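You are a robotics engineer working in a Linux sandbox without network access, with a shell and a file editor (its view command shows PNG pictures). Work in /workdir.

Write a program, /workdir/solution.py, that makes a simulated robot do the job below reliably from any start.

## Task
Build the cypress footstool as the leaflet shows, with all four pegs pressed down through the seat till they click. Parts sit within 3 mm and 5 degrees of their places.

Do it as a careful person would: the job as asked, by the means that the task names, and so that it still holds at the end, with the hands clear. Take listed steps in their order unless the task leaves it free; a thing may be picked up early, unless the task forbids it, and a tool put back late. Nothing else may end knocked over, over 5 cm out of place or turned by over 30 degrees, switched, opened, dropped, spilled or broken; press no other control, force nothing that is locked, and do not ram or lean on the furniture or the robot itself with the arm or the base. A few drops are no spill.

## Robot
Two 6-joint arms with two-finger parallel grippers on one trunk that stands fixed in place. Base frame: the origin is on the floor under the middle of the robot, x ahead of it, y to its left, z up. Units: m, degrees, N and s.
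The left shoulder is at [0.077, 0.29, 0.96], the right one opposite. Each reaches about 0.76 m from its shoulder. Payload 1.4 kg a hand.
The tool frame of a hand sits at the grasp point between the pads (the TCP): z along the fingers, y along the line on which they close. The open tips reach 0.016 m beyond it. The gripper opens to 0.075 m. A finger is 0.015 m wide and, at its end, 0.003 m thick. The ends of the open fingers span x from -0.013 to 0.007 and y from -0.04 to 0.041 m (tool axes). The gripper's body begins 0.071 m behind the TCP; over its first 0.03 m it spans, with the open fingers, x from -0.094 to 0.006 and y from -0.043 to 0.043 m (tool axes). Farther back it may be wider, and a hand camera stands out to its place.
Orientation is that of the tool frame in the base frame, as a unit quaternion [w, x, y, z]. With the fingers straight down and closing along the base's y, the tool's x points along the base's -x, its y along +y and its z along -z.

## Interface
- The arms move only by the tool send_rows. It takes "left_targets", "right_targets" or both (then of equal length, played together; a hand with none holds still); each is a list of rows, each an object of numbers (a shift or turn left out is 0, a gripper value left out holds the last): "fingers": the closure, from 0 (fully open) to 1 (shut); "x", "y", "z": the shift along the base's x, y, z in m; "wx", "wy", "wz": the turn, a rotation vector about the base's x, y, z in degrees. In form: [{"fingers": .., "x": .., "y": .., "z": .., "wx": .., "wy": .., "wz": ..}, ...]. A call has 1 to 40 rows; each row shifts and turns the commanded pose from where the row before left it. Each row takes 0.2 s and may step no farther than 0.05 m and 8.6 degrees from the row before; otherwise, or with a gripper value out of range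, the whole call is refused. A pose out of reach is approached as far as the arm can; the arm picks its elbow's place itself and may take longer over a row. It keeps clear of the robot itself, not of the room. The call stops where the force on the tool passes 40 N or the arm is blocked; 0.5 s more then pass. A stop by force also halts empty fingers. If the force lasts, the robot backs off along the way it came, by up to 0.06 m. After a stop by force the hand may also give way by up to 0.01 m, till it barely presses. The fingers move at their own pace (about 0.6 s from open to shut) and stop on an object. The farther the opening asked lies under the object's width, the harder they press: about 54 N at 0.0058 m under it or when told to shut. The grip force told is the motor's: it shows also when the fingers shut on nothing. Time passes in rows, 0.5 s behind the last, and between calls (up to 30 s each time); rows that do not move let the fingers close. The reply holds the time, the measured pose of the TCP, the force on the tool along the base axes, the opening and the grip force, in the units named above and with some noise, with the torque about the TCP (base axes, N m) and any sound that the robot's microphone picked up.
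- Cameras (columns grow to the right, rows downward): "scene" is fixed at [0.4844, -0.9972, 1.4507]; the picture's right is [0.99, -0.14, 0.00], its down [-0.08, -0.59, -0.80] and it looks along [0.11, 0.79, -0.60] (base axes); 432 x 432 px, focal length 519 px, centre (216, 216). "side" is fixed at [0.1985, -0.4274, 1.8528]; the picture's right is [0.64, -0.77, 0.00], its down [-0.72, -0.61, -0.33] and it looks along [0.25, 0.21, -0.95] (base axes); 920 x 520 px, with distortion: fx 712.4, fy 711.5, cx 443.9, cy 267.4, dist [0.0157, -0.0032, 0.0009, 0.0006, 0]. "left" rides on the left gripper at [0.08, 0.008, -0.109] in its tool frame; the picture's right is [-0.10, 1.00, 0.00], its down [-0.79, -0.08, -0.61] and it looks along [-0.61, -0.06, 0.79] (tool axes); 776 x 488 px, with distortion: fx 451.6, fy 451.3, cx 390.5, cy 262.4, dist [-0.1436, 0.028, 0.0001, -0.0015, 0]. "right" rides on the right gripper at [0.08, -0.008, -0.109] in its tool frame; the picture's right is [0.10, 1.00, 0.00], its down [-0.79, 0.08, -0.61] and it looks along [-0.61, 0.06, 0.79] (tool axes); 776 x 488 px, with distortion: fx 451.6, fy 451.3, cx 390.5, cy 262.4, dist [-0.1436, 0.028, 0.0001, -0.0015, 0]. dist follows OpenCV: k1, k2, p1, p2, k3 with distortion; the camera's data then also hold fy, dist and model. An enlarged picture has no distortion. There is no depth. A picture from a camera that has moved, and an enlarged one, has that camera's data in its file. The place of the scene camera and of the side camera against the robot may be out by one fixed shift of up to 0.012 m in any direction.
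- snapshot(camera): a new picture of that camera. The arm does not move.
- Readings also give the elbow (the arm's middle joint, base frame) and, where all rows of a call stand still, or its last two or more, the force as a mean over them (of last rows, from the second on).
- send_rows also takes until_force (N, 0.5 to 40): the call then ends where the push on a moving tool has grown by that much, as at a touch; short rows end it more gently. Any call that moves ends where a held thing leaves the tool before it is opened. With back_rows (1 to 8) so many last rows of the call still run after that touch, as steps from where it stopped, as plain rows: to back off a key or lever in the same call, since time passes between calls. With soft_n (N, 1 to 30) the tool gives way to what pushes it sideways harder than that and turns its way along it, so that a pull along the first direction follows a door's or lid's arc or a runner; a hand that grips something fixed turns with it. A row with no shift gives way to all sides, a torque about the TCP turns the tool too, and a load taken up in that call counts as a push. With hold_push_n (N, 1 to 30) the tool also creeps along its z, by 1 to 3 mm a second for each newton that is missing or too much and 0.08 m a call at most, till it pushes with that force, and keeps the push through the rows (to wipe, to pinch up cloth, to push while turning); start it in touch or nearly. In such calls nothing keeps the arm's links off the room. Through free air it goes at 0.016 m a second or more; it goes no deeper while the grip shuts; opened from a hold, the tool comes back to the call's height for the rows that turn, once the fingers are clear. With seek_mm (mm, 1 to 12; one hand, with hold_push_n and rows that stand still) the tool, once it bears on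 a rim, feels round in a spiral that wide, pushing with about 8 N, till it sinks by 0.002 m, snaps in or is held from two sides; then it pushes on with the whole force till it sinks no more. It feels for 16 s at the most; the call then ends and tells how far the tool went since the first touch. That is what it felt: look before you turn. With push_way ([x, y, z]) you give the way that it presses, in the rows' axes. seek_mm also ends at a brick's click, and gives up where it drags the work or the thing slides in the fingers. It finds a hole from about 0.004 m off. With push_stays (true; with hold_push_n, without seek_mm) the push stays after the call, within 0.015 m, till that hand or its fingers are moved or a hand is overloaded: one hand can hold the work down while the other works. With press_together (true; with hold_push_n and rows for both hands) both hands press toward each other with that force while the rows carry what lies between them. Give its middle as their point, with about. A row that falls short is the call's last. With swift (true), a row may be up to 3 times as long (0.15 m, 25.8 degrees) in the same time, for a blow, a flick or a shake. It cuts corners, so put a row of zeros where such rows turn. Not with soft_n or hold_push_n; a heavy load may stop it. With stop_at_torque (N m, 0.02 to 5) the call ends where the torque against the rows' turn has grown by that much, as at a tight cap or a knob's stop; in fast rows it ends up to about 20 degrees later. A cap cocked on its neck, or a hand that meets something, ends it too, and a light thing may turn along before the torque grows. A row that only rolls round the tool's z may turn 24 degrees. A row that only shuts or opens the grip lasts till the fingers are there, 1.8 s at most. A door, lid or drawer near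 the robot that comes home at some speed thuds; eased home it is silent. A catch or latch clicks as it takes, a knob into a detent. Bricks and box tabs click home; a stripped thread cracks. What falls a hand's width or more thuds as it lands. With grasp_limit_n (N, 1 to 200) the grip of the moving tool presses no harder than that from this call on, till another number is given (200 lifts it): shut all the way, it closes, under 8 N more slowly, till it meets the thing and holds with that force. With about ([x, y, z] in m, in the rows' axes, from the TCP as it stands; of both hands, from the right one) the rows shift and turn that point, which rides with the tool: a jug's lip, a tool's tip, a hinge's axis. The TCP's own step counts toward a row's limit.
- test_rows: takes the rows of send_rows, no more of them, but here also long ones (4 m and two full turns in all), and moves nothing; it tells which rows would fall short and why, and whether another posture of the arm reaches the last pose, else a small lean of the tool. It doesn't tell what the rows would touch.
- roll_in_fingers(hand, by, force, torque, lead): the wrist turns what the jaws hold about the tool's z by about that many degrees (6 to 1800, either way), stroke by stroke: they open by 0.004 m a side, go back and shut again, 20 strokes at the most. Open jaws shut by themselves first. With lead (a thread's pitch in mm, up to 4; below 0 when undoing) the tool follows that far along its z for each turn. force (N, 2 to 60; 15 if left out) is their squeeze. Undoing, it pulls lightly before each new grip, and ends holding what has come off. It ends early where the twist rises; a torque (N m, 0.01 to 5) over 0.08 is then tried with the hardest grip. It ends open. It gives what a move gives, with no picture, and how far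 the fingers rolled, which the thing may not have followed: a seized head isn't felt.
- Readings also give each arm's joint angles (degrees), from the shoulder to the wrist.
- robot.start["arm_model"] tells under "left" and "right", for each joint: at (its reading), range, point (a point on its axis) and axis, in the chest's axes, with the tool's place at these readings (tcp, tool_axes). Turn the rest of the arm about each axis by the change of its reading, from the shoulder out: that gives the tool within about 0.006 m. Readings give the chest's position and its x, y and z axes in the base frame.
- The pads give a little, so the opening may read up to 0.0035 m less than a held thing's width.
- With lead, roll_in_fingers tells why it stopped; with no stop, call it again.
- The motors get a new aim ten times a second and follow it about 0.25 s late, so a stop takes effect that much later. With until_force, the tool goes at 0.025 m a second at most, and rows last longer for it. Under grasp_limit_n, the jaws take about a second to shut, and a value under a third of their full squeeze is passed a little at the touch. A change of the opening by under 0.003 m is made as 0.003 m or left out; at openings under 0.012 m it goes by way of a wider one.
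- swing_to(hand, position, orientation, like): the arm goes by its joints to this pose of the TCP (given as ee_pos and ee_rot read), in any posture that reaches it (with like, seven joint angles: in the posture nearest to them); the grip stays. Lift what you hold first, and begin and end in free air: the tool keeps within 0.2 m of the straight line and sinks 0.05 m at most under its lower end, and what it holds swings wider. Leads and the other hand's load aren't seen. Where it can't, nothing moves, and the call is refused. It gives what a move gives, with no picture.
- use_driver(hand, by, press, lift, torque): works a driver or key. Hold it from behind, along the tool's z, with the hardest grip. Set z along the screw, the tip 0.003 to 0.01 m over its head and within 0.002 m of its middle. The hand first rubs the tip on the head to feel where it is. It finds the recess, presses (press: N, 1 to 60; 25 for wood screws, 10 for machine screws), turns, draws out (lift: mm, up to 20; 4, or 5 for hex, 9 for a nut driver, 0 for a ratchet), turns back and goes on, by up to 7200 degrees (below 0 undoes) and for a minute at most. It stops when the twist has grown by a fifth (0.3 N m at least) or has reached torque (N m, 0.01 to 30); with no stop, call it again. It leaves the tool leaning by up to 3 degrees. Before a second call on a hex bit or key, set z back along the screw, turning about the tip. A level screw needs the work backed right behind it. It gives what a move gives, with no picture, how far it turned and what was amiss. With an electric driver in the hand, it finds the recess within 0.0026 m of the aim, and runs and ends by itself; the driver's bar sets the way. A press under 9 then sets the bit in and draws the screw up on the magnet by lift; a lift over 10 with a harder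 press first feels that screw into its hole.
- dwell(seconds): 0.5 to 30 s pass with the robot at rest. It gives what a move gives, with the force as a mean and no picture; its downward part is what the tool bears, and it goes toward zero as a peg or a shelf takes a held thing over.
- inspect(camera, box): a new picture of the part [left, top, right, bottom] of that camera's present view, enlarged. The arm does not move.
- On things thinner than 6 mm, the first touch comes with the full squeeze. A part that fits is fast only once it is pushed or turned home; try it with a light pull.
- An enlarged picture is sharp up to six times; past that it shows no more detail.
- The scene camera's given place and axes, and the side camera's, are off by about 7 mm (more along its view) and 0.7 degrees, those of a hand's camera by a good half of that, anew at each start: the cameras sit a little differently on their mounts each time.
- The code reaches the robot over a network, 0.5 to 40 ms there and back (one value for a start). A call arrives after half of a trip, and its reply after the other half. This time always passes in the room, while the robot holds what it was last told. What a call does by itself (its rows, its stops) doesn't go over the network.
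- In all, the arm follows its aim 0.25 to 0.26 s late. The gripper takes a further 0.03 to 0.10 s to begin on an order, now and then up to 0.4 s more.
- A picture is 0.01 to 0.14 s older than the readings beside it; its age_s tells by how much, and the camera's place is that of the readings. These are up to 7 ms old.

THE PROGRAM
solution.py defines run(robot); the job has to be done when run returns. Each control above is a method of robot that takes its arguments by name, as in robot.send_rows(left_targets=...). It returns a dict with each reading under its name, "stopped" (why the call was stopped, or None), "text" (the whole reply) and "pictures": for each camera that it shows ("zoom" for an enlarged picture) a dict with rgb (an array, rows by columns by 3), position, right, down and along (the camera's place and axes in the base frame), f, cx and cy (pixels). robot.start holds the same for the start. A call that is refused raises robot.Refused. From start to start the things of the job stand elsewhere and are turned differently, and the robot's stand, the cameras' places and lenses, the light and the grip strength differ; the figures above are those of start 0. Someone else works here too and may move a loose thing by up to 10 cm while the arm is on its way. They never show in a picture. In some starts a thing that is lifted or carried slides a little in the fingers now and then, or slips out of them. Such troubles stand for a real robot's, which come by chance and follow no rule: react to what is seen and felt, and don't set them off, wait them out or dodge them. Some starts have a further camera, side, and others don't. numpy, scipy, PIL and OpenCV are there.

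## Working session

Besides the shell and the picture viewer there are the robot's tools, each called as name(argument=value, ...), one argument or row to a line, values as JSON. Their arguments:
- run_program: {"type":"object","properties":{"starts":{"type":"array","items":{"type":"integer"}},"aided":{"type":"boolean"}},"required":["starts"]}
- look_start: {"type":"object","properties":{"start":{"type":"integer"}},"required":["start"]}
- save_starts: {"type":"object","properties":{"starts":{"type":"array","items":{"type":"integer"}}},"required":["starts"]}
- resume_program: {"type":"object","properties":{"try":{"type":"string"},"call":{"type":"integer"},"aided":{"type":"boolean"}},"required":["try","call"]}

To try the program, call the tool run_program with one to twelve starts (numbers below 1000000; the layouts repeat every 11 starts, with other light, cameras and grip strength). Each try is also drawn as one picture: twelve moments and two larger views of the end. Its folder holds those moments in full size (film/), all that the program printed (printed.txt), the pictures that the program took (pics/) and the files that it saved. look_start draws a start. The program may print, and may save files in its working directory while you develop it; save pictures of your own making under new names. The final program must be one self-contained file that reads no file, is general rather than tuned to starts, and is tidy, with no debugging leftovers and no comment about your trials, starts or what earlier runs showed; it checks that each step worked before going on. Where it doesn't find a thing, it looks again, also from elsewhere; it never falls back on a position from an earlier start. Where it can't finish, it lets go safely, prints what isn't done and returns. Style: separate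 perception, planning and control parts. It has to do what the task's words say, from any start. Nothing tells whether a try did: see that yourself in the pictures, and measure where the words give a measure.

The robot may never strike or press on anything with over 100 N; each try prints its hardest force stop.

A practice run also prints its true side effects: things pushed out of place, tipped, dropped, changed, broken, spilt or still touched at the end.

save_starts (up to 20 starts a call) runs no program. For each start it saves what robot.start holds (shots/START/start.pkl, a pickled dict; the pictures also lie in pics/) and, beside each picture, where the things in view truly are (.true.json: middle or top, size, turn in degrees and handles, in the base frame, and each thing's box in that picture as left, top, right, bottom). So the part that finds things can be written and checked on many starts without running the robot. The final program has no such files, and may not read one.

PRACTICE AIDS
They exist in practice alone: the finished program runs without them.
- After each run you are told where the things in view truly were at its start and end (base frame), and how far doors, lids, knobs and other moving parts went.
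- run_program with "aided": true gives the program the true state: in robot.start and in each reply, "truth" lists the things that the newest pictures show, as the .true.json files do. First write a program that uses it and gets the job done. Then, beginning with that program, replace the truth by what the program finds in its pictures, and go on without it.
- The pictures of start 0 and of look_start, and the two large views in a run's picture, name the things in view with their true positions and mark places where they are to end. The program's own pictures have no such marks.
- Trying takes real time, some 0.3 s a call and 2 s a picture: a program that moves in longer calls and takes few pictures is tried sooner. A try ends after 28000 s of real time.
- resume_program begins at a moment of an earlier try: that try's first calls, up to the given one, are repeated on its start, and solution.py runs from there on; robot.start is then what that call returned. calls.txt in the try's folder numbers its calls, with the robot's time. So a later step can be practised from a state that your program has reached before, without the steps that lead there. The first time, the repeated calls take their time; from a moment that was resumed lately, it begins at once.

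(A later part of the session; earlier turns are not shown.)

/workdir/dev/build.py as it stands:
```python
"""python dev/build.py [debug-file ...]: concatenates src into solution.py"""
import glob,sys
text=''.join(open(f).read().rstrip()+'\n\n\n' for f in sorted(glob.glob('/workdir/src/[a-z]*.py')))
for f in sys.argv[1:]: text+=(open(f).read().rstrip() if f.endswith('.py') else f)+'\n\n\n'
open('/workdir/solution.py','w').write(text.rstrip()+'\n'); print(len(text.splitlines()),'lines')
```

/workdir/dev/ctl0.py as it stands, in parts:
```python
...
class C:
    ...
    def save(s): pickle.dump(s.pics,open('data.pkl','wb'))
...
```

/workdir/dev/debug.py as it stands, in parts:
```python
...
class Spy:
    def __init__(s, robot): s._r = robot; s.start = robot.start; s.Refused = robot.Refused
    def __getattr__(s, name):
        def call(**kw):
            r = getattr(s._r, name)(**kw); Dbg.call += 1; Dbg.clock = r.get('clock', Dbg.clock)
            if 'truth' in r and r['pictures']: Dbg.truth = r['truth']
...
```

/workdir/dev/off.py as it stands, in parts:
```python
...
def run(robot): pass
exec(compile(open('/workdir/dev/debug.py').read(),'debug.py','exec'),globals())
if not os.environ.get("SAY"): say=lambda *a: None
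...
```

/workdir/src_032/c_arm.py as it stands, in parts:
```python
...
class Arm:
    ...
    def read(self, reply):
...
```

run_program(
  starts=[117,118,119,120,121,122,123,124,126,127,136,132],
)

```text
start 117: the program ran to its end; ended at 595 s after 439 calls; force stops 0; side effects: none; picture: runs/032_start117/film.png
truly, at the start (base frame, m): footstool leg middle [0.54, 0.049, 0.806], turned -119.0 degrees; footstool leg middle [0.469, -0.248, 0.806], turned -91.0 degrees; footstool rail middle [0.505, -0.387, 0.762], turned -17.0 degrees; footstool seat middle [0.613, 0.226, 0.751], turned -178.0 degrees; cherry peg middle [0.315, 0.247, 0.746], turned -144.0 degrees; cherry peg middle [0.386, 0.105, 0.746], turned -38.0 degrees; cherry peg middle [0.509, -0.079, 0.746], turned 160.0 degrees; cherry peg middle [0.393, -0.02, 0.746], turned 146.0 degrees
truly, at the end (base frame, m): footstool leg middle [0.406, -0.096, 0.806], turned -75.0 degrees; footstool leg middle [0.45, -0.26, 0.806], turned -75.0 degrees; footstool rail middle [0.428, -0.178, 0.845], turned 105.0 degrees; footstool seat middle [0.428, -0.178, 0.879], turned 105.0 degrees; cherry peg middle [0.362, -0.108, 0.871], turned 165.0 degrees; cherry peg middle [0.406, -0.272, 0.871], turned -102.0 degrees; cherry peg middle [0.495, -0.248, 0.871], turned -121.0 degrees; cherry peg middle [0.45, -0.084, 0.871], turned 88.0 degrees
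The stool is built, and all four pegs have clicked home.
calls 439 clock 594.7

start 118: the program ran to its end; ended at 538 s after 380 calls; force stops 0; side effects: none; picture: runs/032_start118/film.png
truly, at the start (base frame, m): footstool leg middle [0.522, 0.123, 0.806], turned -91.0 degrees; footstool leg middle [0.496, -0.175, 0.806], turned -105.0 degrees; footstool rail middle [0.574, 0.019, 0.762], turned -168.0 degrees; footstool seat middle [0.663, 0.288, 0.751], turned -157.0 degrees; cherry peg middle [0.476, 0.226, 0.746], turned -14.0 degrees; cherry peg middle [0.318, 0.235, 0.746], turned -35.0 degrees; cherry peg middle [0.401, 0.047, 0.746], turned -136.0 degrees; cherry peg middle [0.35, 0.159, 0.746], turned -145.0 degrees
truly, at the end (base frame, m): footstool leg middle [0.432, -0.09, 0.806], turned -75.0 degrees; footstool leg middle [0.475, -0.254, 0.806], turned -75.0 degrees; footstool rail middle [0.453, -0.172, 0.845], turned -75.0 degrees; footstool seat middle [0.453, -0.172, 0.879], turned 105.0 degrees; cherry peg middle [0.387, -0.102, 0.871], turned -3.0 degrees; cherry peg middle [0.43, -0.266, 0.871], turned -90.0 degrees; cherry peg middle [0.476, -0.079, 0.871], turned -90.0 degrees; cherry peg middle [0.519, -0.242, 0.871], turned -91.0 degrees
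Looking again: the peg was not between the fingers.
The stool is built, and all four pegs have clicked home.
calls 380 clock 538.5

start 119: the program ran to its end; ended at 559 s after 381 calls; force stops 0; side effects: none; picture: runs/032_start119/film.png
truly, at the start (base frame, m): footstool leg middle [0.536, 0.069, 0.806], turned -85.0 degrees; footstool leg middle [0.39, -0.169, 0.806], turned -70.0 degrees; footstool rail middle [0.562, -0.226, 0.762], turned -68.0 degrees; footstool seat middle [0.662, 0.282, 0.751], turned -37.0 degrees; cherry peg middle [0.323, 0.106, 0.746], turned -146.0 degrees; cherry peg middle [0.425, 0.284, 0.746], turned -6.0 degrees; cherry peg middle [0.404, 0.034, 0.746], turned -62.0 degrees; cherry peg middle [0.392, -0.056, 0.746], turned -132.0 degrees
truly, at the end (base frame, m): footstool leg middle [0.428, -0.302, 0.806], turned -75.0 degrees; footstool leg middle [0.384, -0.139, 0.806], turned -75.0 degrees; footstool rail middle [0.406, -0.22, 0.845], turned 105.0 degrees; footstool seat middle [0.406, -0.22, 0.879], turned -75.0 degrees; cherry peg middle [0.384, -0.314, 0.871], turned 179.0 degrees; cherry peg middle [0.34, -0.151, 0.871], turned 66.0 degrees; cherry peg middle [0.429, -0.127, 0.871], turned -90.0 degrees; cherry peg middle [0.473, -0.29, 0.871], turned -110.0 degrees
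Looking again: the peg was not between the fingers.
The stool is built, and all four pegs have clicked home.
calls 381 clock 558.7

start 120: the program ran to its end; ended at 578 s after 441 calls; force stops 0; side effects: none; picture: runs/032_start120/film.png
truly, at the start (base frame, m): footstool leg middle [0.521, 0.057, 0.806], turned -98.0 degrees; footstool leg middle [0.422, -0.211, 0.806], turned -88.0 degrees; footstool rail middle [0.588, -0.306, 0.762], turned 120.0 degrees; footstool seat middle [0.606, 0.213, 0.751], turned 170.0 degrees; cherry peg middle [0.388, 0.178, 0.746], turned 103.0 degrees; cherry peg middle [0.403, 0.287, 0.746], turned -136.0 degrees; cherry peg middle [0.312, 0.377, 0.746], turned 170.0 degrees; cherry peg middle [0.406, 0.007, 0.746], turned 15.0 degrees
truly, at the end (base frame, m): footstool leg middle [0.438, -0.276, 0.806], turned -75.0 degrees; footstool leg middle [0.394, -0.113, 0.806], turned -75.0 degrees; footstool seat middle [0.415, -0.195, 0.879], turned 105.0 degrees; cherry peg middle [0.393, -0.288, 0.871], turned -88.0 degrees; cherry peg middle [0.349, -0.125, 0.871], turned 27.0 degrees; cherry peg middle [0.438, -0.101, 0.871], turned 152.0 degrees; cherry peg middle [0.482, -0.264, 0.871], turned -85.0 degrees
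Looking again: the peg is not where it was.
The stool is built, and all four pegs have clicked home.
calls 441 clock 577.5

start 121: the program ran to its end; ended at 596 s after 452 calls; force stops 0; side effects: none; picture: runs/032_start121/film.png
truly, at the start (base frame, m): footstool leg middle [0.507, -0.158, 0.806], turned -99.0 degrees; footstool leg middle [0.439, -0.446, 0.806], turned -51.0 degrees; footstool rail middle [0.505, -0.261, 0.762], turned -29.0 degrees; footstool seat middle [0.512, 0.029, 0.751], turned 97.0 degrees; cherry peg middle [0.489, 0.239, 0.746], turned -110.0 degrees; cherry peg middle [0.348, -0.292, 0.746], turned 176.0 degrees; cherry peg middle [0.38, 0.189, 0.746], turned -16.0 degrees; cherry peg middle [0.313, -0.385, 0.746], turned -15.0 degrees
truly, at the end (base frame, m): footstool leg middle [0.524, -0.316, 0.806], turned -120.0 degrees; footstool leg middle [0.439, -0.462, 0.806], turned -120.0 degrees; footstool rail middle [0.482, -0.389, 0.845], turned 60.0 degrees; footstool seat middle [0.482, -0.389, 0.879], turned 60.0 degrees; cherry peg middle [0.484, -0.293, 0.871], turned 135.0 degrees; cherry peg middle [0.564, -0.339, 0.871], turned 164.0 degrees; cherry peg middle [0.479, -0.485, 0.871], turned -163.0 degrees; cherry peg middle [0.4, -0.439, 0.871], turned -121.0 degrees
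The stool is built, and all four pegs have clicked home.
calls 452 clock 596.0

start 122: the program ran to its end; ended at 659 s after 487 calls; force stops 0; side effects: none; picture: runs/032_start122/film.png
truly, at the start (base frame, m): footstool leg middle [0.556, 0.004, 0.806], turned -65.0 degrees; footstool leg middle [0.406, -0.234, 0.806], turned -65.0 degrees; footstool rail middle [0.429, -0.13, 0.762], turned -15.0 degrees; footstool seat middle [0.592, 0.202, 0.751], turned -142.0 degrees; cherry peg middle [0.315, 0.118, 0.746], turned -3.0 degrees; cherry peg middle [0.403, -0.021, 0.746], turned -53.0 degrees; cherry peg middle [0.343, -0.011, 0.746], turned 114.0 degrees; cherry peg middle [0.411, 0.031, 0.746], turned 50.0 degrees
truly, at the end (base frame, m): footstool leg middle [0.536, -0.283, 0.806], turned -15.0 degrees; footstool leg middle [0.372, -0.239, 0.806], turned -15.0 degrees; footstool rail middle [0.454, -0.261, 0.845], turned -15.0 degrees; footstool seat middle [0.454, -0.261, 0.879], turned 165.0 degrees; cherry peg middle [0.524, -0.327, 0.871], turned -119.0 degrees; cherry peg middle [0.384, -0.194, 0.871], turned -118.0 degrees; cherry peg middle [0.36, -0.283, 0.871], turned -120.0 degrees; cherry peg middle [0.548, -0.239, 0.871], turned 121.0 degrees
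Looking again: the peg slipped out of the fingers.
Looking again: the peg slipped out of the fingers.
The stool is built, and all four pegs have clicked home.
calls 487 clock 659.1

start 123: the program ran to its end; ended at 540 s after 376 calls; force stops 0; side effects: none; picture: runs/032_start123/film.png
truly, at the start (base frame, m): footstool leg middle [0.593, 0.04, 0.806], turned -109.0 degrees; footstool leg middle [0.504, -0.146, 0.806], turned -62.0 degrees; footstool rail middle [0.586, -0.267, 0.762], turned -155.0 degrees; footstool seat middle [0.556, 0.342, 0.751], turned -45.0 degrees; cherry peg middle [0.538, 0.145, 0.746], turned 24.0 degrees; cherry peg middle [0.394, -0.002, 0.746], turned -38.0 degrees; cherry peg middle [0.453, -0.008, 0.746], turned -53.0 degrees; cherry peg middle [0.396, -0.159, 0.746], turned -46.0 degrees
truly, at the end (base frame, m): footstool leg middle [0.431, 0.087, 0.806], turned -90.0 degrees; footstool leg middle [0.432, -0.083, 0.806], turned -90.0 degrees; footstool rail middle [0.431, 0.002, 0.845], turned -90.0 degrees; footstool seat middle [0.432, 0.002, 0.879], turned -90.0 degrees; cherry peg middle [0.477, 0.087, 0.871], turned 47.0 degrees; cherry peg middle [0.478, -0.083, 0.871], turned -46.0 degrees; cherry peg middle [0.386, -0.083, 0.871], turned 162.0 degrees; cherry peg middle [0.385, 0.087, 0.871], turned 165.0 degrees
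The stool is built, and all four pegs have clicked home.
calls 376 clock 540.1

start 124: the program ran to its end; ended at 633 s after 463 calls; force stops 0; side effects: none; picture: runs/032_start124/film.png
truly, at the start (base frame, m): footstool leg middle [0.561, -0.024, 0.806], turned -87.0 degrees; footstool leg middle [0.398, -0.339, 0.806], turned -77.0 degrees; footstool rail middle [0.583, -0.178, 0.762], turned -25.0 degrees; footstool seat middle [0.493, 0.227, 0.751], turned 109.0 degrees; cherry peg middle [0.464, 0.042, 0.746], turned -87.0 degrees; cherry peg middle [0.387, 0.012, 0.746], turned -161.0 degrees; cherry peg middle [0.36, -0.098, 0.746], turned -13.0 degrees; cherry peg middle [0.327, 0.204, 0.746], turned -13.0 degrees
truly, at the end (base frame, m): footstool leg middle [0.471, -0.441, 0.806], turned -90.0 degrees; footstool leg middle [0.472, -0.271, 0.806], turned -90.0 degrees; footstool rail middle [0.471, -0.356, 0.845], turned -90.0 degrees; footstool seat middle [0.471, -0.356, 0.879], turned 90.0 degrees; cherry peg middle [0.425, -0.441, 0.871], turned 180.0 degrees; cherry peg middle [0.517, -0.441, 0.871], turned -135.0 degrees; cherry peg middle [0.518, -0.271, 0.871], turned 75.0 degrees; cherry peg middle [0.426, -0.271, 0.871], turned -165.0 degrees
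Looking again: the seat slipped out of the fingers.
Looking again: the peg slipped out of the fingers.
Looking again: the peg slipped out of the fingers.
The stool is built, and all four pegs have clicked home.
calls 463 clock 632.8

start 126: the program ran to its end; ended at 630 s after 444 calls; force stops 0; side effects: none; picture: runs/032_start126/film.png
truly, at the start (base frame, m): footstool leg middle [0.559, 0.034, 0.806], turned -86.0 degrees; footstool leg middle [0.402, -0.251, 0.806], turned -67.0 degrees; footstool rail middle [0.606, -0.113, 0.762], turned 143.0 degrees; footstool seat middle [0.564, 0.271, 0.751], turned 81.0 degrees; cherry peg middle [0.471, 0.086, 0.746], turned -57.0 degrees; cherry peg middle [0.357, 0.032, 0.746], turned 174.0 degrees; cherry peg middle [0.382, 0.084, 0.746], turned -62.0 degrees; cherry peg middle [0.413, 0.304, 0.746], turned 171.0 degrees
truly, at the end (base frame, m): footstool leg middle [0.409, -0.05, 0.806], turned -75.0 degrees; footstool leg middle [0.452, -0.214, 0.806], turned -75.0 degrees; footstool rail middle [0.43, -0.132, 0.845], turned -75.0 degrees; footstool seat middle [0.43, -0.133, 0.879], turned -75.0 degrees; cherry peg middle [0.364, -0.062, 0.871], turned 133.0 degrees; cherry peg middle [0.496, -0.202, 0.871], turned -90.0 degrees; cherry peg middle [0.407, -0.226, 0.871], turned -100.0 degrees; cherry peg middle [0.453, -0.039, 0.871], turned 90.0 degrees
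Looking again: the peg slipped out of the fingers.
Looking again: the peg slipped out of the fingers.
The stool is built, and all four pegs have clicked home.
calls 444 clock 630.1

start 127: the program ran to its end; ended at 621 s after 464 calls; force stops 0; side effects: none; picture: runs/032_start127/film.png
truly, at the start (base frame, m): footstool leg middle [0.576, 0.153, 0.806], turned -79.0 degrees; footstool leg middle [0.576, -0.06, 0.806], turned -80.0 degrees; footstool rail middle [0.491, -0.221, 0.762], turned -167.0 degrees; footstool seat middle [0.619, 0.396, 0.751], turned 137.0 degrees; cherry peg middle [0.437, 0.272, 0.746], turned 163.0 degrees; cherry peg middle [0.356, 0.081, 0.746], turned 122.0 degrees; cherry peg middle [0.435, 0.494, 0.746], turned 144.0 degrees; cherry peg middle [0.421, 0.375, 0.746], turned -106.0 degrees
truly, at the end (base frame, m): footstool leg middle [0.473, 0.062, 0.806], turned -89.0 degrees; footstool leg middle [0.475, -0.107, 0.806], turned -90.0 degrees; footstool rail middle [0.474, -0.023, 0.845], turned -89.0 degrees; footstool seat middle [0.474, -0.023, 0.879], turned 91.0 degrees; cherry peg middle [0.429, -0.108, 0.871], turned 178.0 degrees; cherry peg middle [0.427, 0.062, 0.871], turned -134.0 degrees; cherry peg middle [0.521, -0.107, 0.871], turned -44.0 degrees
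Looking again: the seat slipped out of the fingers.
The stool is built, and all four pegs have clicked home.
calls 464 clock 620.7

start 136: the program ran to its end; ended at 736 s after 511 calls; force stops 0; side effects: none; picture: runs/032_start136/film.png
truly, at the start (base frame, m): footstool leg middle [0.609, -0.03, 0.806], turned -61.0 degrees; footstool leg middle [0.461, -0.398, 0.806], turned -93.0 degrees; footstool rail middle [0.486, -0.144, 0.762], turned -160.0 degrees; footstool seat middle [0.693, 0.19, 0.751], turned -112.0 degrees; cherry peg middle [0.478, 0.222, 0.746], turned 13.0 degrees; cherry peg middle [0.524, 0.11, 0.746], turned 15.0 degrees; cherry peg middle [0.477, -0.048, 0.746], turned -76.0 degrees; cherry peg middle [0.655, -0.192, 0.746], turned 56.0 degrees
truly, at the end (base frame, m): footstool leg middle [0.528, -0.216, 0.806], turned -60.0 degrees; footstool leg middle [0.443, -0.069, 0.806], turned -60.0 degrees; footstool rail middle [0.486, -0.143, 0.845], turned 120.0 degrees; footstool seat middle [0.485, -0.143, 0.879], turned 120.0 degrees; cherry peg middle [0.403, -0.092, 0.871], turned -151.0 degrees; cherry peg middle [0.483, -0.046, 0.871], turned -165.0 degrees; cherry peg middle [0.568, -0.193, 0.871], turned -121.0 degrees; cherry peg middle [0.488, -0.239, 0.871], turned -18.0 degrees
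Looking again: the peg does not go in.
The stool is built, and all four pegs have clicked home.
calls 511 clock 736.4

start 132: the program ran to its end; ended at 627 s after 482 calls; force stops 0; side effects: none; picture: runs/032_start132/film.png
truly, at the start (base frame, m): footstool leg middle [0.507, -0.158, 0.806], turned -99.0 degrees; footstool leg middle [0.439, -0.446, 0.806], turned -51.0 degrees; footstool rail middle [0.505, -0.261, 0.762], turned -29.0 degrees; footstool seat middle [0.512, 0.029, 0.751], turned 97.0 degrees; cherry peg middle [0.489, 0.239, 0.746], turned -110.0 degrees; cherry peg middle [0.348, -0.292, 0.746], turned 176.0 degrees; cherry peg middle [0.38, 0.189, 0.746], turned -16.0 degrees; cherry peg middle [0.313, -0.385, 0.746], turned -15.0 degrees
truly, at the end (base frame, m): footstool leg middle [0.434, -0.441, 0.806], turned -120.0 degrees; footstool leg middle [0.519, -0.294, 0.806], turned -120.0 degrees; footstool rail middle [0.476, -0.368, 0.845], turned 60.0 degrees; footstool seat middle [0.477, -0.368, 0.879], turned 60.0 degrees; cherry peg middle [0.479, -0.271, 0.871], turned 164.0 degrees; cherry peg middle [0.559, -0.317, 0.871], turned 152.0 degrees; cherry peg middle [0.394, -0.418, 0.871], turned -120.0 degrees; cherry peg middle [0.474, -0.464, 0.871], turned -84.0 degrees
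Looking again: the seat slipped out of the fingers.
The stool is built, and all four pegs have clicked home.
calls 482 clock 627.4
```

```bash
cd /workdir; cat > dev/ends.py <<'E'
import sys
from PIL import Image
ims=[Image.open(f'/workdir/runs/{a}/film.png').convert('RGB').crop((0,600,1280,1000)) for a in sys.argv[1:]]
o=Image.new('RGB',(1280,400*len(ims)))
for k,i in enumerate(ims): o.paste(i,(0,400*k))
o.save('/workdir/view/m1.png')
E
python dev/ends.py 032_start127 032_start120; grep -B48 "TROUBLE.*does not" runs/032_start136/log.txt | cut -c1-150; grep -A60 "TROUBLE.*does not" runs/032_start136/log.txt | grep -v "^   [0-9]" | cut -c1-150
```

```text
   277 423s r n15 cmd[-258.2 -57.2 123.0] 93.4d got[-258.4 -58.0 123.2] F[1 0 -0] w75.0 g0    
 look 279 ir 0.7s B 0.95/125 P 1.00/14 P 1.00/13 S 0.91/504 tool r[-1.5 -0.2 1.0] 0.3 s[2 2 3]
take left peg [481.0 359.8 746.0] y15.7 t90.0  
   280 426s l n12 cmd[230.9 46.8 -154.8] 74.1d got[230.6 46.8 -153.6] F[-2 -0 1] w31.9 g0    
 look 281 l 0.2s P 0.93/39 d[-0.3 0.8 0.0] 1.9 tool l[0.6 -1.6 1.3] 0.3 s[4 4 4]
   282 429s l n6 cmd[-34.1 -5.6 -50.8] 29.4d got[-34.1 -4.7 -51.1] F[2 0 -1] w31.9 g0    
 look 283 l 0.2s  tool l[-0.3 -3.1 0.5] 0.6 s[5 4 4]
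   284 430s l n1 cmd[0.9 1.2 -2.1] 0.5d got[0.0 1.0 -2.0] F[-0 1 1] w31.9 g0    
   285 432s l n4 cmd[32.9 11.9 -28.8] 0.1d got[31.1 11.9 -30.8] F[-1 0 0] w31.9 g0 {'until_force': 20.0}   
   286 433s l n1 cmd[1.1 -0.5 1.3] 0.2d got[3.1 -0.2 2.0] F[0 -0 0] w31.9 g0    
 look 287 l 0.0s  tool
   288 434s l n1 cmd[-1.3 -0.7 -2.8] 0.4d got[-1.2 -1.0 -2.4] F[1 0 -1] w31.9 g0    
   289 435s l n8 cmd[-0.0 -0.0 -7.9] 0.0d got[-0.6 0.6 -3.1] F[-4 -2 6] w31.9 g0 {'until_force': 8} STOP in row 6 (left hand): touch  ['stopped in row
   290 438s l n1 cmd[0.0 0.0 0.0] 0.0d got[1.1 -0.7 0.7] F[1 1 0] w10.6 g21 {'grasp_limit_n': 6}   
   291 438s l n1 cmd[0.0 0.0 0.0] 0.0d got[0.5 0.4 -0.1] F[-0 0 1] w10.4 g46 {'grasp_limit_n': 200}   
   292 439s l n2 cmd[0.0 0.0 24.8] 0.0d got[-0.9 -0.3 23.4] F[0 -0 -1] w10.4 g46    
fit_in left   
   293 448s l n40 cmd[46.7 -315.8 167.4] 103.6d got[46.7 -314.6 167.1] F[2 -0 1] w10.4 g45    
   294 451s l n9 cmd[-25.8 -83.8 0.3] 0.5d got[-25.3 -84.5 1.6] F[1 -1 1] w10.4 g44    
 look 297 lrc 1.4s P* 0.98/45 d[1.4 -0.1 -4.0] 1.6 S 0.99/546 d[-0.4 0.2 -0.1] 0.1 tool l[1.6 -0.0 -1.9] 0.4 s[4 4 5] r[-0.1 -0.8 -0.9] 0.1 s[1 1 0]
   298 453s l n2 cmd[-4.1 -2.1 -14.7] 1.5d got[-4.9 -2.3 -15.5] F[2 -1 -0] w10.4 g45    
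   299 454s l n1 cmd[0.6 0.1 0.3] 0.1d got[1.1 0.0 1.1] F[-2 1 1] w10.4 g46    
 look 302 lrc 1.1s P* 0.94/50 d[0.8 0.6 -0.4] 1.2 S 0.99/509 tool l[0.6 0.3 -0.0] 0.2 s[2 2 3]
   303 456s l n1 cmd[-0.8 -0.1 -1.3] 1.3d got[-0.6 0.7 -1.7] F[1 1 0] w10.4 g46    
   304 457s l n1 cmd[-0.1 -0.5 0.2] 0.3d got[-0.5 -0.4 -0.3] F[1 -0 0] w10.4 g45    
   305 458s l n1 cmd[0.2 -0.2 0.4] 0.2d got[1.1 -0.3 0.4] F[3 -0 1] w10.4 g45    
   306 459s l n1 cmd[-0.4 -0.0 0.1] 0.3d got[-0.9 0.0 -0.8] F[3 -0 -1] w10.4 g46    
   307 460s l n5 cmd[-0.0 0.0 -9.1] 0.0d got[0.1 -1.0 -4.8] F[-0 1 2] w10.4 g45 {'until_force': 8}   
   308 462s l n9 cmd[-0.0 0.0 -8.3] 0.0d got[0.3 -1.3 -0.9] F[3 2 4] w10.4 g46 {'until_force': 8}   
   309 463s l n1 cmd[0.0 -0.0 7.1] 0.0d got[-0.7 1.4 0.5] F[-2 1 0] w10.4 g45    
   310 464s l n1 cmd[0.8 0.8 6.9] 1.2d got[1.1 1.7 5.3] F[-2 2 0] w10.4 g45    
   311 465s l n1 cmd[-0.1 -0.5 0.9] 0.4d got[-0.4 -0.7 -0.9] F[1 -0 1] w10.4 g45    
   312 465s l n1 cmd[0.1 -0.1 1.4] 0.4d got[0.8 -0.1 1.6] F[-1 -0 -1] w10.4 g45    
 look 315 lrc 1.2s P* 0.98/45 d[0.3 0.0 -0.8] 0.9 S 0.98/506 tool l[0.3 -0.1 -0.7] 0.2 s[3 3 4]
   316 468s l n1 cmd[-0.8 0.2 0.3] 1.2d got[-1.5 0.3 -1.5] F[1 -0 1] w10.4 g45    
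   317 468s l n1 cmd[0.4 -0.0 1.0] 0.3d got[0.3 0.1 1.7] F[-2 1 0] w10.4 g45    
   318 470s l n6 cmd[-0.0 0.0 -10.1] 0.0d got[0.3 -0.8 -5.4] F[1 1 2] w10.4 g46 {'until_force': 8}   
   319 472s l n9 cmd[0.0 -0.0 -8.9] 0.0d got[0.5 -2.0 -1.6] F[1 2 3] w10.4 g46 {'until_force': 8}   
   320 473s l n1 cmd[0.0 -0.0 7.3] 0.0d got[-0.9 2.1 0.7] F[-1 2 2] w10.4 g45    
   321 474s l n1 cmd[0.6 -1.3 3.9] 0.9d got[0.0 -0.7 1.9] F[2 1 2] w10.4 g46    
   322 475s l n1 cmd[0.8 1.2 5.0] 1.5d got[2.0 1.7 3.7] F[-2 0 -0] w10.4 g45    
   323 475s l n1 cmd[-0.6 -0.3 0.7] 0.3d got[-1.0 -0.4 -0.8] F[2 -0 1] w10.4 g45    
 look 326 lrc 1.0s P* 1.00/40 d[1.1 0.6 -1.2] 0.5 b 0.65/12 S 0.99/497 tool l[1.0 0.5 -1.8] 0.2 s[3 3 4]
   327 478s l n1 cmd[-1.1 -1.0 2.2] 0.4d got[-1.0 -1.1 1.8] F[3 -1 -0] w10.4 g46    
   328 479s l n5 cmd[0.0 -0.0 -9.7] 0.0d got[0.1 -1.8 -5.7] F[3 1 2] w10.4 g45 {'until_force': 8}   
   329 482s l n9 cmd[0.0 -0.0 -8.1] 0.0d got[0.6 -0.4 -1.9] F[-2 2 5] w10.4 g45 {'until_force': 8}   
   330 482s l n1 cmd[-0.0 0.0 8.4] 0.0d got[-1.1 1.5 1.3] F[-2 2 0] w10.4 g46    
   331 483s l n1 cmd[0.7 -0.9 4.2] 0.8d got[0.1 -0.4 1.8] F[1 1 1] w10.4 g45    
!! TROUBLE at 331 the peg does not go in < transfer fit_in
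!! TROUBLE at 331 the peg does not go in < transfer fit_in
== step at call 331 483s 00:31:59
withdraw left 
withdraw right 
survey 
park right   
 look 336 iclr 1.6s B 0.93/110 P 1.00/48 S 0.94/831 tool l[0.5 0.3 -0.1] 0.1 s[2 2 3] r[0.5 1.6 1.2] 0.3 s[3 2 3]
put_down left  
 look 340 lc 0.2s P* 0.90/10 d[0.5 -1.4 -2.2] 1.1 tool l[-0.1 -1.5 -1.1] 0.3 s[5 4 4]
let_go left  
 look 345 l 0.3s  tool l[0.3 -3.0 0.6] 0.5 s[4 3 4]
= site [482.8 -148.9 740.0] y119.9 t0.0 built 4  {1} 
park right    
take left peg [486.0 360.9 746.0] y-160.5 t90.0  
 look 348 l 0.2s P 1.00/39 d[-0.5 0.4 -0.0] 0.3 tool l[0.5 -1.0 1.1] 0.2 s[4 4 4]
 look 350 l 0.3s  tool l[-1.8 -2.6 -0.2] 0.6 s[4 4 4]
 look 353 l 0.0s  tool
fit_in left   
 look 366 lrc 1.2s P* 0.97/37 d[0.0 -1.9 -2.6] 0.2 S 0.92/644 tool l[-0.2 -1.9 -2.1] 0.1 s[4 4 5] r[-0.8 -0.4 -0.8] 0.8 s[2 3 3]
 look 372 lrc 1.3s P* 1.00/42 d[0.9 0.8 -0.6] 0.7 S 0.88/611 tool l[0.7 0.6 -0.5] 0.2 s[2 2 2]
let_go left  
 look 381 lri 0.9s P 0.99/52 d[0.3 -0.0 -0.4] 0.7 S 0.89/753 d[0.5 0.4 0.0] 0.1 tool l[1.1 0.4 -1.1] 0.2 s[3 3 4]
== step at call 381 550s 00:34:34
= site [483.3 -148.7 740.0] y119.9 t0.1 built 4 {3: 22.9} {1} 
park left    
press   stool [483.3 -148.7 740.0] y-60.1 t0.1 
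 look 384 r 0.4s S 0.89/372 d[-0.4 -0.3 -0.0] 0.1 tool r[1.1 2.1 0.5] 0.4 s[3 4 4]
```

View /workdir/view/m1.png

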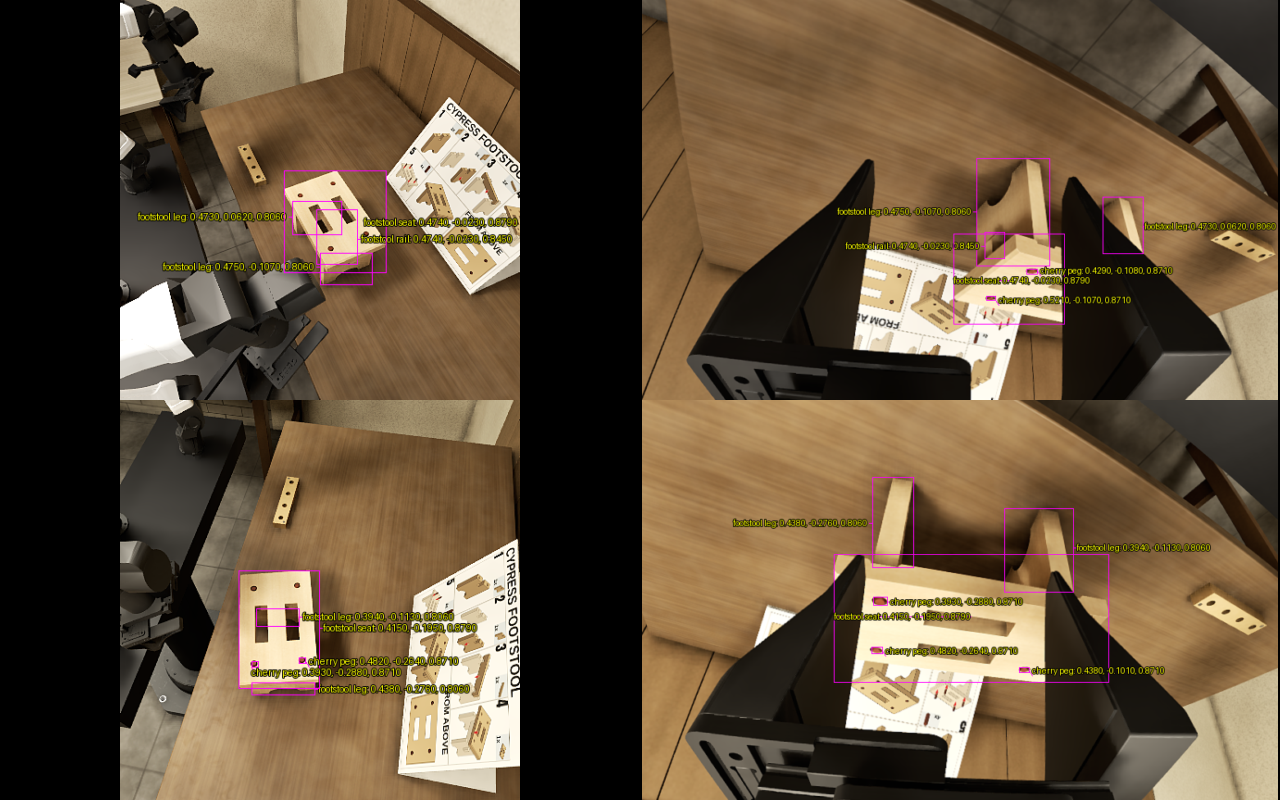

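```bash
cd /workdir; for d in runs/0{27,28,29,30,32}_*; do [ -f $d/pics/000_side.png ] && echo -n "s " || echo -n "NO:$(basename $d) "; done; echo; ls shots | wc -l; for d in shots/*; do ls $d/pics 2>/dev/null | grep -q side || echo -n "$(basename $d) "; done
```

```text
s s s s s s s s s s s s s s s s s s s s s s s s s s s s s s s s s s s s s s s s s s s s s s s s s s s s s s s s s s s s 
20
```

```bash
cd /workdir; for d in runs/*; do [ -f $d/pics/000_side.png ] || echo -n "NO:$(basename $d) "; done; echo; cat dev/surv1.py; for f in runs/*/log.txt; do grep -q "^ look [0-9]* [a-z]*i" $f || echo -n "$(dirname $f | xargs basename) "; done; ls dev
```

```text
NO:011_start6 NO:013_start6 NO:017_start35 NO:018_start42 NO:020_start49 NO:022_start60 NO:023_start60 NO:024_start60 NO:025_start66 NO:026_start61 NO:031_start110 
from det1 import *
class Fake:
    def __init__(s,D): s.start=D['start']; s.D=D
    def snapshot(s,camera): return {'pictures':{camera:s.D['pics'][camera]}}
def survey(i,side=True):
    D=pickle.load(open(f'/workdir/runs/005_start{i}/survey.pkl','rb'))
    if not side: del D['start']['pictures']['side']
    R=Fake(D); arms=[Arm(h,R.start) for h in SIDES]; E=Eyes(R,arms)
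    for a in arms: a.read(D['read']); E.on_hand[a].calibrate([D['pics'][a.hand],R.start['pictures'][a.hand]])
    views=[E.view(c) for c in E.fixed+list(E.on_hand.values())]
    E.take_stock(views); return E,views
def top_picture(E,views):
    acc=None
    for v in views[::-1]:
        L=LevelMap(v,TABLE,0.003); im=L.read(v.rgb); im[~L.shown]=0
        acc=im if acc is None else np.where(L.shown[...,None],im,acc)
    im=np.ascontiguousarray(acc[::-1,::-1])
    def px(p): return (int((SEARCH_HIGH[1]-p[1])/0.003),int((SEARCH_HIGH[0]-p[0])/0.003))
    for b in E.bodies+[E.leaflet]*(E.leaflet is not None): cv2.polylines(im,[np.array([px(q) for q in footprints(b.shape,[b.pose])[0]])],True,(255,0,255),1)
    cv2.rectangle(im,px(E.table.low),px(E.table.high),(0,255,255),1); return im
if __name__=='__main__':
  ims=[]; side=sys.argv[1]=='1'
  for i in (map(int,sys.argv[2:]) if len(sys.argv)>2 else [*range(11),16]):
    t0=time.time(); E,views=survey(i,side); dt=time.time()-t0; sup=E.track(views); out=[]; errs=[]
    for b in E.bodies:
        ts=[t for t in truth(i) if NAMES[b.shape] in t['name']]
        d=min([(b.middle-t['centre']) for t in ts],key=norm) if ts else np.zeros(3)
        if ts: errs.append(d)
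        out.append('%s%s %.2f/%d'%(NAMES[b.shape][0],'' if norm(d)<0.03 else '!!',*((sup[b].share,sup[b].counts.sum()) if b in sup else (0,0))))
    errs=np.array(errs)*1000
    print(i,'%.0fs'%dt,' '.join(out),'MISSING' if E.missing() else '',[NAMES[s] for s in E.missing()] or '','off',errs.mean(0).round(),errs.std(0).round(1),'edge %.3f'%E.table.low[0])
    ims.append(top_picture(E,views))
    pickle.dump(dict(bodies=[(NAMES[b.shape],b.pose) for b in E.bodies],table=(E.table.low,E.table.high),leaflet=E.leaflet and (E.leaflet.shape.boxes,E.leaflet.pose),errors=[a.errors for a in E.arms]),open(f'/workdir/dev/world{i}.pkl','wb')) if side else 0
  mosaic(ims,4,f'view/m{1 if side else 2}.png',range(len(ims)),1.0)
007_start10 010_start0 010_start1 010_start2 010_start3 __pycache__
back.py
build.py
ctl0.py
debug.py
det1.py
drops.py
ed
edit.py
ends.py
exp1.py
fing.py
fstat.py
kin.py
kin0.py
layouts.py
lib.py
log.sh
mc.py
meas.pkl
meas.py
meas2.pkl
meas2.py
meas3.py
mosaic.py
off.py
plan1.py
red1.py
regress.py
res_auto.py
sites.py
slide.py
sup1.py
surv1.py
t1.py
t2.py
t3.py
t35.py
t3b.py
t4.py
t5.py
t6.py
t7.py
t8.py
t9.py
tab.py
ways.py
world0.pkl
world1.pkl
world10.pkl
world16.pkl
world2.pkl
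world3.pkl
world4.pkl
world5.pkl
world6.pkl
world7.pkl
world8.pkl
world9.pkl
```

```bash
cd /workdir; python - <<'E'
p='/workdir/dev/debug.py'
s=open(p).read()
s=s.replace("    def __init__(s, robot): s._r = robot; s.start = robot.start; s.Refused = robot.Refused\n",
"""    def __init__(s, robot):
        s._r = robot; s.start = robot.start; s.Refused = robot.Refused
        if globals().get('NO_SIDE'): s.start = dict(robot.start, pictures={k: v for k, v in robot.start['pictures'].items() if k != 'side'})
""")
open(p,'w').write(s)
E
python dev/build.py dev/debug.py LAST_TROUBLE=14 LAST_CALL=1200 NO_SIDE=1
```

```text
3271 lines
```

run_program(
  starts=[128,129,130,131,133,134,135,137,138,143,147],
)

```text
start 128: the program ran to its end; ended at 525 s after 366 calls; force stops 0; side effects: none; picture: runs/033_start128/film.png
truly, at the start (base frame, m): footstool leg middle [0.54, 0.049, 0.806], turned -119.0 degrees; footstool leg middle [0.469, -0.248, 0.806], turned -91.0 degrees; footstool rail middle [0.505, -0.387, 0.762], turned -17.0 degrees; footstool seat middle [0.613, 0.226, 0.751], turned -178.0 degrees; cherry peg middle [0.315, 0.247, 0.746], turned -144.0 degrees; cherry peg middle [0.386, 0.105, 0.746], turned -38.0 degrees; cherry peg middle [0.509, -0.079, 0.746], turned 160.0 degrees; cherry peg middle [0.393, -0.02, 0.746], turned 146.0 degrees
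truly, at the end (base frame, m): footstool leg middle [0.4, -0.114, 0.806], turned -89.0 degrees; footstool leg middle [0.403, -0.283, 0.806], turned -89.0 degrees; footstool rail middle [0.402, -0.199, 0.845], turned 91.0 degrees; footstool seat middle [0.402, -0.199, 0.879], turned 91.0 degrees; cherry peg middle [0.446, -0.113, 0.871], turned 121.0 degrees; cherry peg middle [0.357, -0.284, 0.871], turned -121.0 degrees; cherry peg middle [0.449, -0.283, 0.871], turned -120.0 degrees; cherry peg middle [0.354, -0.115, 0.871], turned 75.0 degrees
The stool is built, and all four pegs have clicked home.
calls 366 clock 524.9

start 129: the program ran to its end; ended at 495 s after 347 calls; force stops 0; side effects: none; picture: runs/033_start129/film.png
truly, at the start (base frame, m): footstool leg middle [0.522, 0.123, 0.806], turned -91.0 degrees; footstool leg middle [0.496, -0.175, 0.806], turned -105.0 degrees; footstool rail middle [0.574, 0.019, 0.762], turned -168.0 degrees; footstool seat middle [0.663, 0.288, 0.751], turned -157.0 degrees; cherry peg middle [0.476, 0.226, 0.746], turned -14.0 degrees; cherry peg middle [0.318, 0.236, 0.746], turned -35.0 degrees; cherry peg middle [0.401, 0.047, 0.746], turned -136.0 degrees; cherry peg middle [0.35, 0.159, 0.746], turned -145.0 degrees
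truly, at the end (base frame, m): footstool leg middle [0.454, 0.087, 0.806], turned -90.0 degrees; footstool leg middle [0.452, -0.082, 0.806], turned -90.0 degrees; footstool rail middle [0.453, 0.002, 0.845], turned 90.0 degrees; footstool seat middle [0.453, 0.002, 0.879], turned 90.0 degrees; cherry peg middle [0.408, 0.088, 0.871], turned -148.0 degrees; cherry peg middle [0.406, -0.082, 0.871], turned 146.0 degrees; cherry peg middle [0.498, -0.083, 0.871], turned -74.0 degrees; cherry peg middle [0.5, 0.087, 0.871], turned 71.0 degrees
The stool is built, and all four pegs have clicked home.
calls 347 clock 495.1

start 130: the program ran to its end; ended at 557 s after 421 calls; force stops 0; side effects: none; picture: runs/033_start130/film.png
truly, at the start (base frame, m): footstool leg middle [0.536, 0.069, 0.806], turned -85.0 degrees; footstool leg middle [0.39, -0.169, 0.806], turned -70.0 degrees; footstool rail middle [0.562, -0.226, 0.762], turned -68.0 degrees; footstool seat middle [0.662, 0.282, 0.751], turned -37.0 degrees; cherry peg middle [0.323, 0.106, 0.746], turned -146.0 degrees; cherry peg middle [0.425, 0.284, 0.746], turned -6.0 degrees; cherry peg middle [0.404, 0.034, 0.746], turned -62.0 degrees; cherry peg middle [0.392, -0.056, 0.746], turned -132.0 degrees
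truly, at the end (base frame, m): footstool leg middle [0.432, -0.304, 0.806], turned -75.0 degrees; footstool leg middle [0.389, -0.14, 0.806], turned -75.0 degrees; footstool rail middle [0.41, -0.222, 0.845], turned 105.0 degrees; footstool seat middle [0.41, -0.222, 0.879], turned -76.0 degrees; cherry peg middle [0.433, -0.129, 0.871], turned 139.0 degrees; cherry peg middle [0.344, -0.152, 0.871], turned 59.0 degrees; cherry peg middle [0.476, -0.293, 0.871], turned -121.0 degrees; cherry peg middle [0.387, -0.316, 0.871], turned -110.0 degrees
The stool is built, and all four pegs have clicked home.
calls 421 clock 556.9

start 131: the program ran to its end; ended at 538 s after 380 calls; force stops 0; side effects: none; picture: runs/033_start131/film.png
truly, at the start (base frame, m): footstool leg middle [0.521, 0.057, 0.806], turned -98.0 degrees; footstool leg middle [0.422, -0.21, 0.806], turned -88.0 degrees; footstool rail middle [0.588, -0.306, 0.762], turned 120.0 degrees; footstool seat middle [0.606, 0.213, 0.751], turned 170.0 degrees; cherry peg middle [0.388, 0.178, 0.746], turned 103.0 degrees; cherry peg middle [0.403, 0.287, 0.746], turned -136.0 degrees; cherry peg middle [0.312, 0.377, 0.746], turned 170.0 degrees; cherry peg middle [0.406, 0.007, 0.746], turned 15.0 degrees
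truly, at the end (base frame, m): footstool leg middle [0.391, -0.113, 0.806], turned -75.0 degrees; footstool leg middle [0.434, -0.277, 0.806], turned -75.0 degrees; footstool rail middle [0.412, -0.195, 0.845], turned -75.0 degrees; footstool seat middle [0.412, -0.196, 0.879], turned 105.0 degrees; cherry peg middle [0.389, -0.289, 0.871], turned -88.0 degrees; cherry peg middle [0.347, -0.125, 0.871], turned 41.0 degrees; cherry peg middle [0.436, -0.102, 0.871], turned 118.0 degrees; cherry peg middle [0.478, -0.266, 0.871], turned -91.0 degrees
Looking again: the peg slipped out of the fingers.
The stool is built, and all four pegs have clicked home.
calls 380 clock 537.6

start 133: the program ran to its end; ended at 499 s after 373 calls; force stops 0; side effects: none; picture: runs/033_start133/film.png
truly, at the start (base frame, m): footstool leg middle [0.555, 0.005, 0.806], turned -65.0 degrees; footstool leg middle [0.406, -0.234, 0.806], turned -65.0 degrees; footstool rail middle [0.429, -0.13, 0.762], turned -15.0 degrees; footstool seat middle [0.592, 0.203, 0.751], turned -142.0 degrees; cherry peg middle [0.315, 0.118, 0.746], turned -3.0 degrees; cherry peg middle [0.403, -0.021, 0.746], turned -53.0 degrees; cherry peg middle [0.343, -0.011, 0.746], turned 114.0 degrees; cherry peg middle [0.411, 0.032, 0.746], turned 50.0 degrees
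truly, at the end (base frame, m): footstool leg middle [0.537, -0.271, 0.806], turned -15.0 degrees; footstool leg middle [0.373, -0.229, 0.806], turned -14.0 degrees; footstool rail middle [0.455, -0.25, 0.845], turned -14.0 degrees; footstool seat middle [0.455, -0.25, 0.879], turned 166.0 degrees; cherry peg middle [0.549, -0.227, 0.871], turned 120.0 degrees; cherry peg middle [0.526, -0.316, 0.871], turned -110.0 degrees; cherry peg middle [0.384, -0.184, 0.871], turned 152.0 degrees; cherry peg middle [0.361, -0.273, 0.871], turned 120.0 degrees
The stool is built, and all four pegs have clicked home.
calls 373 clock 499.4

start 134: the program ran to its end; ended at 591 s after 432 calls; force stops 0; side effects: none; picture: runs/033_start134/film.png
truly, at the start (base frame, m): footstool leg middle [0.593, 0.04, 0.806], turned -109.0 degrees; footstool leg middle [0.504, -0.146, 0.806], turned -62.0 degrees; footstool rail middle [0.586, -0.267, 0.762], turned -155.0 degrees; footstool seat middle [0.556, 0.342, 0.751], turned -45.0 degrees; cherry peg middle [0.538, 0.145, 0.746], turned 24.0 degrees; cherry peg middle [0.394, -0.002, 0.746], turned -38.0 degrees; cherry peg middle [0.453, -0.008, 0.746], turned -53.0 degrees; cherry peg middle [0.396, -0.159, 0.746], turned -46.0 degrees
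truly, at the end (base frame, m): footstool leg middle [0.484, 0.077, 0.806], turned -105.0 degrees; footstool leg middle [0.44, -0.087, 0.806], turned -105.0 degrees; footstool rail middle [0.462, -0.005, 0.845], turned -105.0 degrees; footstool seat middle [0.462, -0.005, 0.879], turned -105.0 degrees; cherry peg middle [0.529, 0.065, 0.871], turned 100.0 degrees; cherry peg middle [0.396, -0.075, 0.871], turned 178.0 degrees; cherry peg middle [0.44, 0.089, 0.871], turned -165.0 degrees; cherry peg middle [0.484, -0.099, 0.871], turned -97.0 degrees
Looking again: the rail is not where it was expected.
The stool is built, and all four pegs have clicked home.
calls 432 clock 590.6

start 135: the program ran to its end; ended at 581 s after 408 calls; force stops 0; side effects: none; picture: runs/033_start135/film.png
truly, at the start (base frame, m): footstool leg middle [0.561, -0.024, 0.806], turned -87.0 degrees; footstool leg middle [0.398, -0.339, 0.806], turned -77.0 degrees; footstool rail middle [0.583, -0.178, 0.762], turned -25.0 degrees; footstool seat middle [0.493, 0.227, 0.751], turned 109.0 degrees; cherry peg middle [0.464, 0.042, 0.746], turned -87.0 degrees; cherry peg middle [0.387, 0.012, 0.746], turned -161.0 degrees; cherry peg middle [0.36, -0.098, 0.746], turned -13.0 degrees; cherry peg middle [0.327, 0.204, 0.746], turned -13.0 degrees
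truly, at the end (base frame, m): footstool leg middle [0.47, -0.234, 0.806], turned -90.0 degrees; footstool leg middle [0.469, -0.404, 0.806], turned -90.0 degrees; footstool rail middle [0.47, -0.319, 0.845], turned -90.0 degrees; footstool seat middle [0.47, -0.319, 0.879], turned 90.0 degrees; cherry peg middle [0.515, -0.404, 0.871], turned -121.0 degrees; cherry peg middle [0.516, -0.234, 0.871], turned -166.0 degrees; cherry peg middle [0.423, -0.404, 0.871], turned -135.0 degrees; cherry peg middle [0.424, -0.234, 0.871], turned 61.0 degrees
Looking again: the leg is not where it was expected.
The stool is built, and all four pegs have clicked home.
calls 408 clock 580.8

start 137: the program ran to its end; ended at 585 s after 431 calls; force stops 0; side effects: none; picture: runs/033_start137/film.png
truly, at the start (base frame, m): footstool leg middle [0.559, 0.034, 0.806], turned -86.0 degrees; footstool leg middle [0.402, -0.251, 0.806], turned -67.0 degrees; footstool rail middle [0.606, -0.113, 0.762], turned 143.0 degrees; footstool seat middle [0.564, 0.271, 0.751], turned 81.0 degrees; cherry peg middle [0.471, 0.086, 0.746], turned -57.0 degrees; cherry peg middle [0.357, 0.032, 0.746], turned 174.0 degrees; cherry peg middle [0.382, 0.084, 0.746], turned -62.0 degrees; cherry peg middle [0.413, 0.304, 0.746], turned 171.0 degrees
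truly, at the end (base frame, m): footstool leg middle [0.396, -0.094, 0.806], turned -76.0 degrees; footstool leg middle [0.438, -0.258, 0.806], turned -76.0 degrees; footstool rail middle [0.417, -0.176, 0.845], turned -76.0 degrees; footstool seat middle [0.417, -0.176, 0.879], turned -76.0 degrees; cherry peg middle [0.393, -0.269, 0.871], turned -89.0 degrees; cherry peg middle [0.352, -0.105, 0.871], turned 146.0 degrees; cherry peg middle [0.482, -0.247, 0.871], turned -103.0 degrees; cherry peg middle [0.441, -0.083, 0.871], turned 89.0 degrees
Looking again: the left arm cannot reach its aim.
The stool is built, and all four pegs have clicked home.
calls 431 clock 585.5

start 138: the program ran to its end; ended at 652 s after 496 calls; force stops 0; side effects: none; picture: runs/033_start138/film.png
truly, at the start (base frame, m): footstool leg middle [0.576, 0.153, 0.806], turned -79.0 degrees; footstool leg middle [0.576, -0.06, 0.806], turned -80.0 degrees; footstool rail middle [0.491, -0.221, 0.762], turned -167.0 degrees; footstool seat middle [0.619, 0.396, 0.751], turned 137.0 degrees; cherry peg middle [0.437, 0.272, 0.746], turned 163.0 degrees; cherry peg middle [0.356, 0.081, 0.746], turned 122.0 degrees; cherry peg middle [0.435, 0.494, 0.746], turned 144.0 degrees; cherry peg middle [0.421, 0.375, 0.746], turned -106.0 degrees
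truly, at the end (base frame, m): footstool leg middle [0.496, 0.074, 0.806], turned -89.0 degrees; footstool leg middle [0.499, -0.095, 0.806], turned -89.0 degrees; footstool rail middle [0.498, -0.011, 0.845], turned -89.0 degrees; footstool seat middle [0.498, -0.011, 0.879], turned 91.0 degrees; cherry peg middle [0.453, -0.096, 0.871], turned -72.0 degrees; cherry peg middle [0.545, -0.095, 0.871], turned -80.0 degrees; cherry peg middle [0.542, 0.075, 0.871], turned 106.0 degrees; cherry peg middle [0.45, 0.074, 0.871], turned -134.0 degrees
Looking again: a peg did not click.
Looking again: the peg was not between the fingers.
The stool is built, and all four pegs have clicked home.
calls 496 clock 652.2

start 143: the program ran to its end; ended at 557 s after 402 calls; force stops 0; side effects: none; picture: runs/033_start143/film.png
truly, at the start (base frame, m): footstool leg middle [0.507, -0.158, 0.806], turned -99.0 degrees; footstool leg middle [0.439, -0.446, 0.806], turned -51.0 degrees; footstool rail middle [0.505, -0.261, 0.762], turned -29.0 degrees; footstool seat middle [0.512, 0.029, 0.751], turned 97.0 degrees; cherry peg middle [0.489, 0.239, 0.746], turned -110.0 degrees; cherry peg middle [0.348, -0.292, 0.746], turned 176.0 degrees; cherry peg middle [0.38, 0.189, 0.746], turned -16.0 degrees; cherry peg middle [0.313, -0.385, 0.746], turned -15.0 degrees
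truly, at the end (base frame, m): footstool leg middle [0.489, -0.228, 0.806], turned -74.0 degrees; footstool leg middle [0.534, -0.392, 0.806], turned -75.0 degrees; footstool rail middle [0.511, -0.31, 0.845], turned -75.0 degrees; footstool seat middle [0.511, -0.31, 0.879], turned -75.0 degrees; cherry peg middle [0.444, -0.241, 0.871], turned 78.0 degrees; cherry peg middle [0.578, -0.38, 0.871], turned -132.0 degrees; cherry peg middle [0.489, -0.404, 0.871], turned -119.0 degrees; cherry peg middle [0.533, -0.216, 0.871], turned 107.0 degrees
Looking again: the rail is not where it was expected.
The stool is built, and all four pegs have clicked home.
calls 402 clock 556.8

start 147: the program ran to its end; ended at 766 s after 521 calls; force stops 0; side effects: none; picture: runs/033_start147/film.png
truly, at the start (base frame, m): footstool leg middle [0.609, -0.03, 0.806], turned -61.0 degrees; footstool leg middle [0.461, -0.398, 0.806], turned -93.0 degrees; footstool rail middle [0.486, -0.144, 0.762], turned -160.0 degrees; footstool seat middle [0.693, 0.19, 0.751], turned -112.0 degrees; cherry peg middle [0.478, 0.222, 0.746], turned 13.0 degrees; cherry peg middle [0.524, 0.11, 0.746], turned 15.0 degrees; cherry peg middle [0.477, -0.048, 0.746], turned -76.0 degrees; cherry peg middle [0.655, -0.192, 0.746], turned 56.0 degrees
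truly, at the end (base frame, m): footstool leg middle [0.588, 0.057, 0.806], turned -107.0 degrees; footstool leg middle [0.539, -0.105, 0.806], turned -107.0 degrees; footstool rail middle [0.564, -0.024, 0.845], turned 73.0 degrees; footstool seat middle [0.563, -0.024, 0.879], turned -107.0 degrees; cherry peg middle [0.495, -0.092, 0.871], turned -152.0 degrees; cherry peg middle [0.583, -0.119, 0.871], turned -122.0 degrees; cherry peg middle [0.632, 0.044, 0.871], turned 89.0 degrees; cherry peg middle [0.544, 0.07, 0.871], turned -80.0 degrees
Looking again: the seat slipped out of the fingers.
Looking again: the peg slipped out of the fingers.
The stool is built, and all four pegs have clicked home.
calls 521 clock 765.5
```

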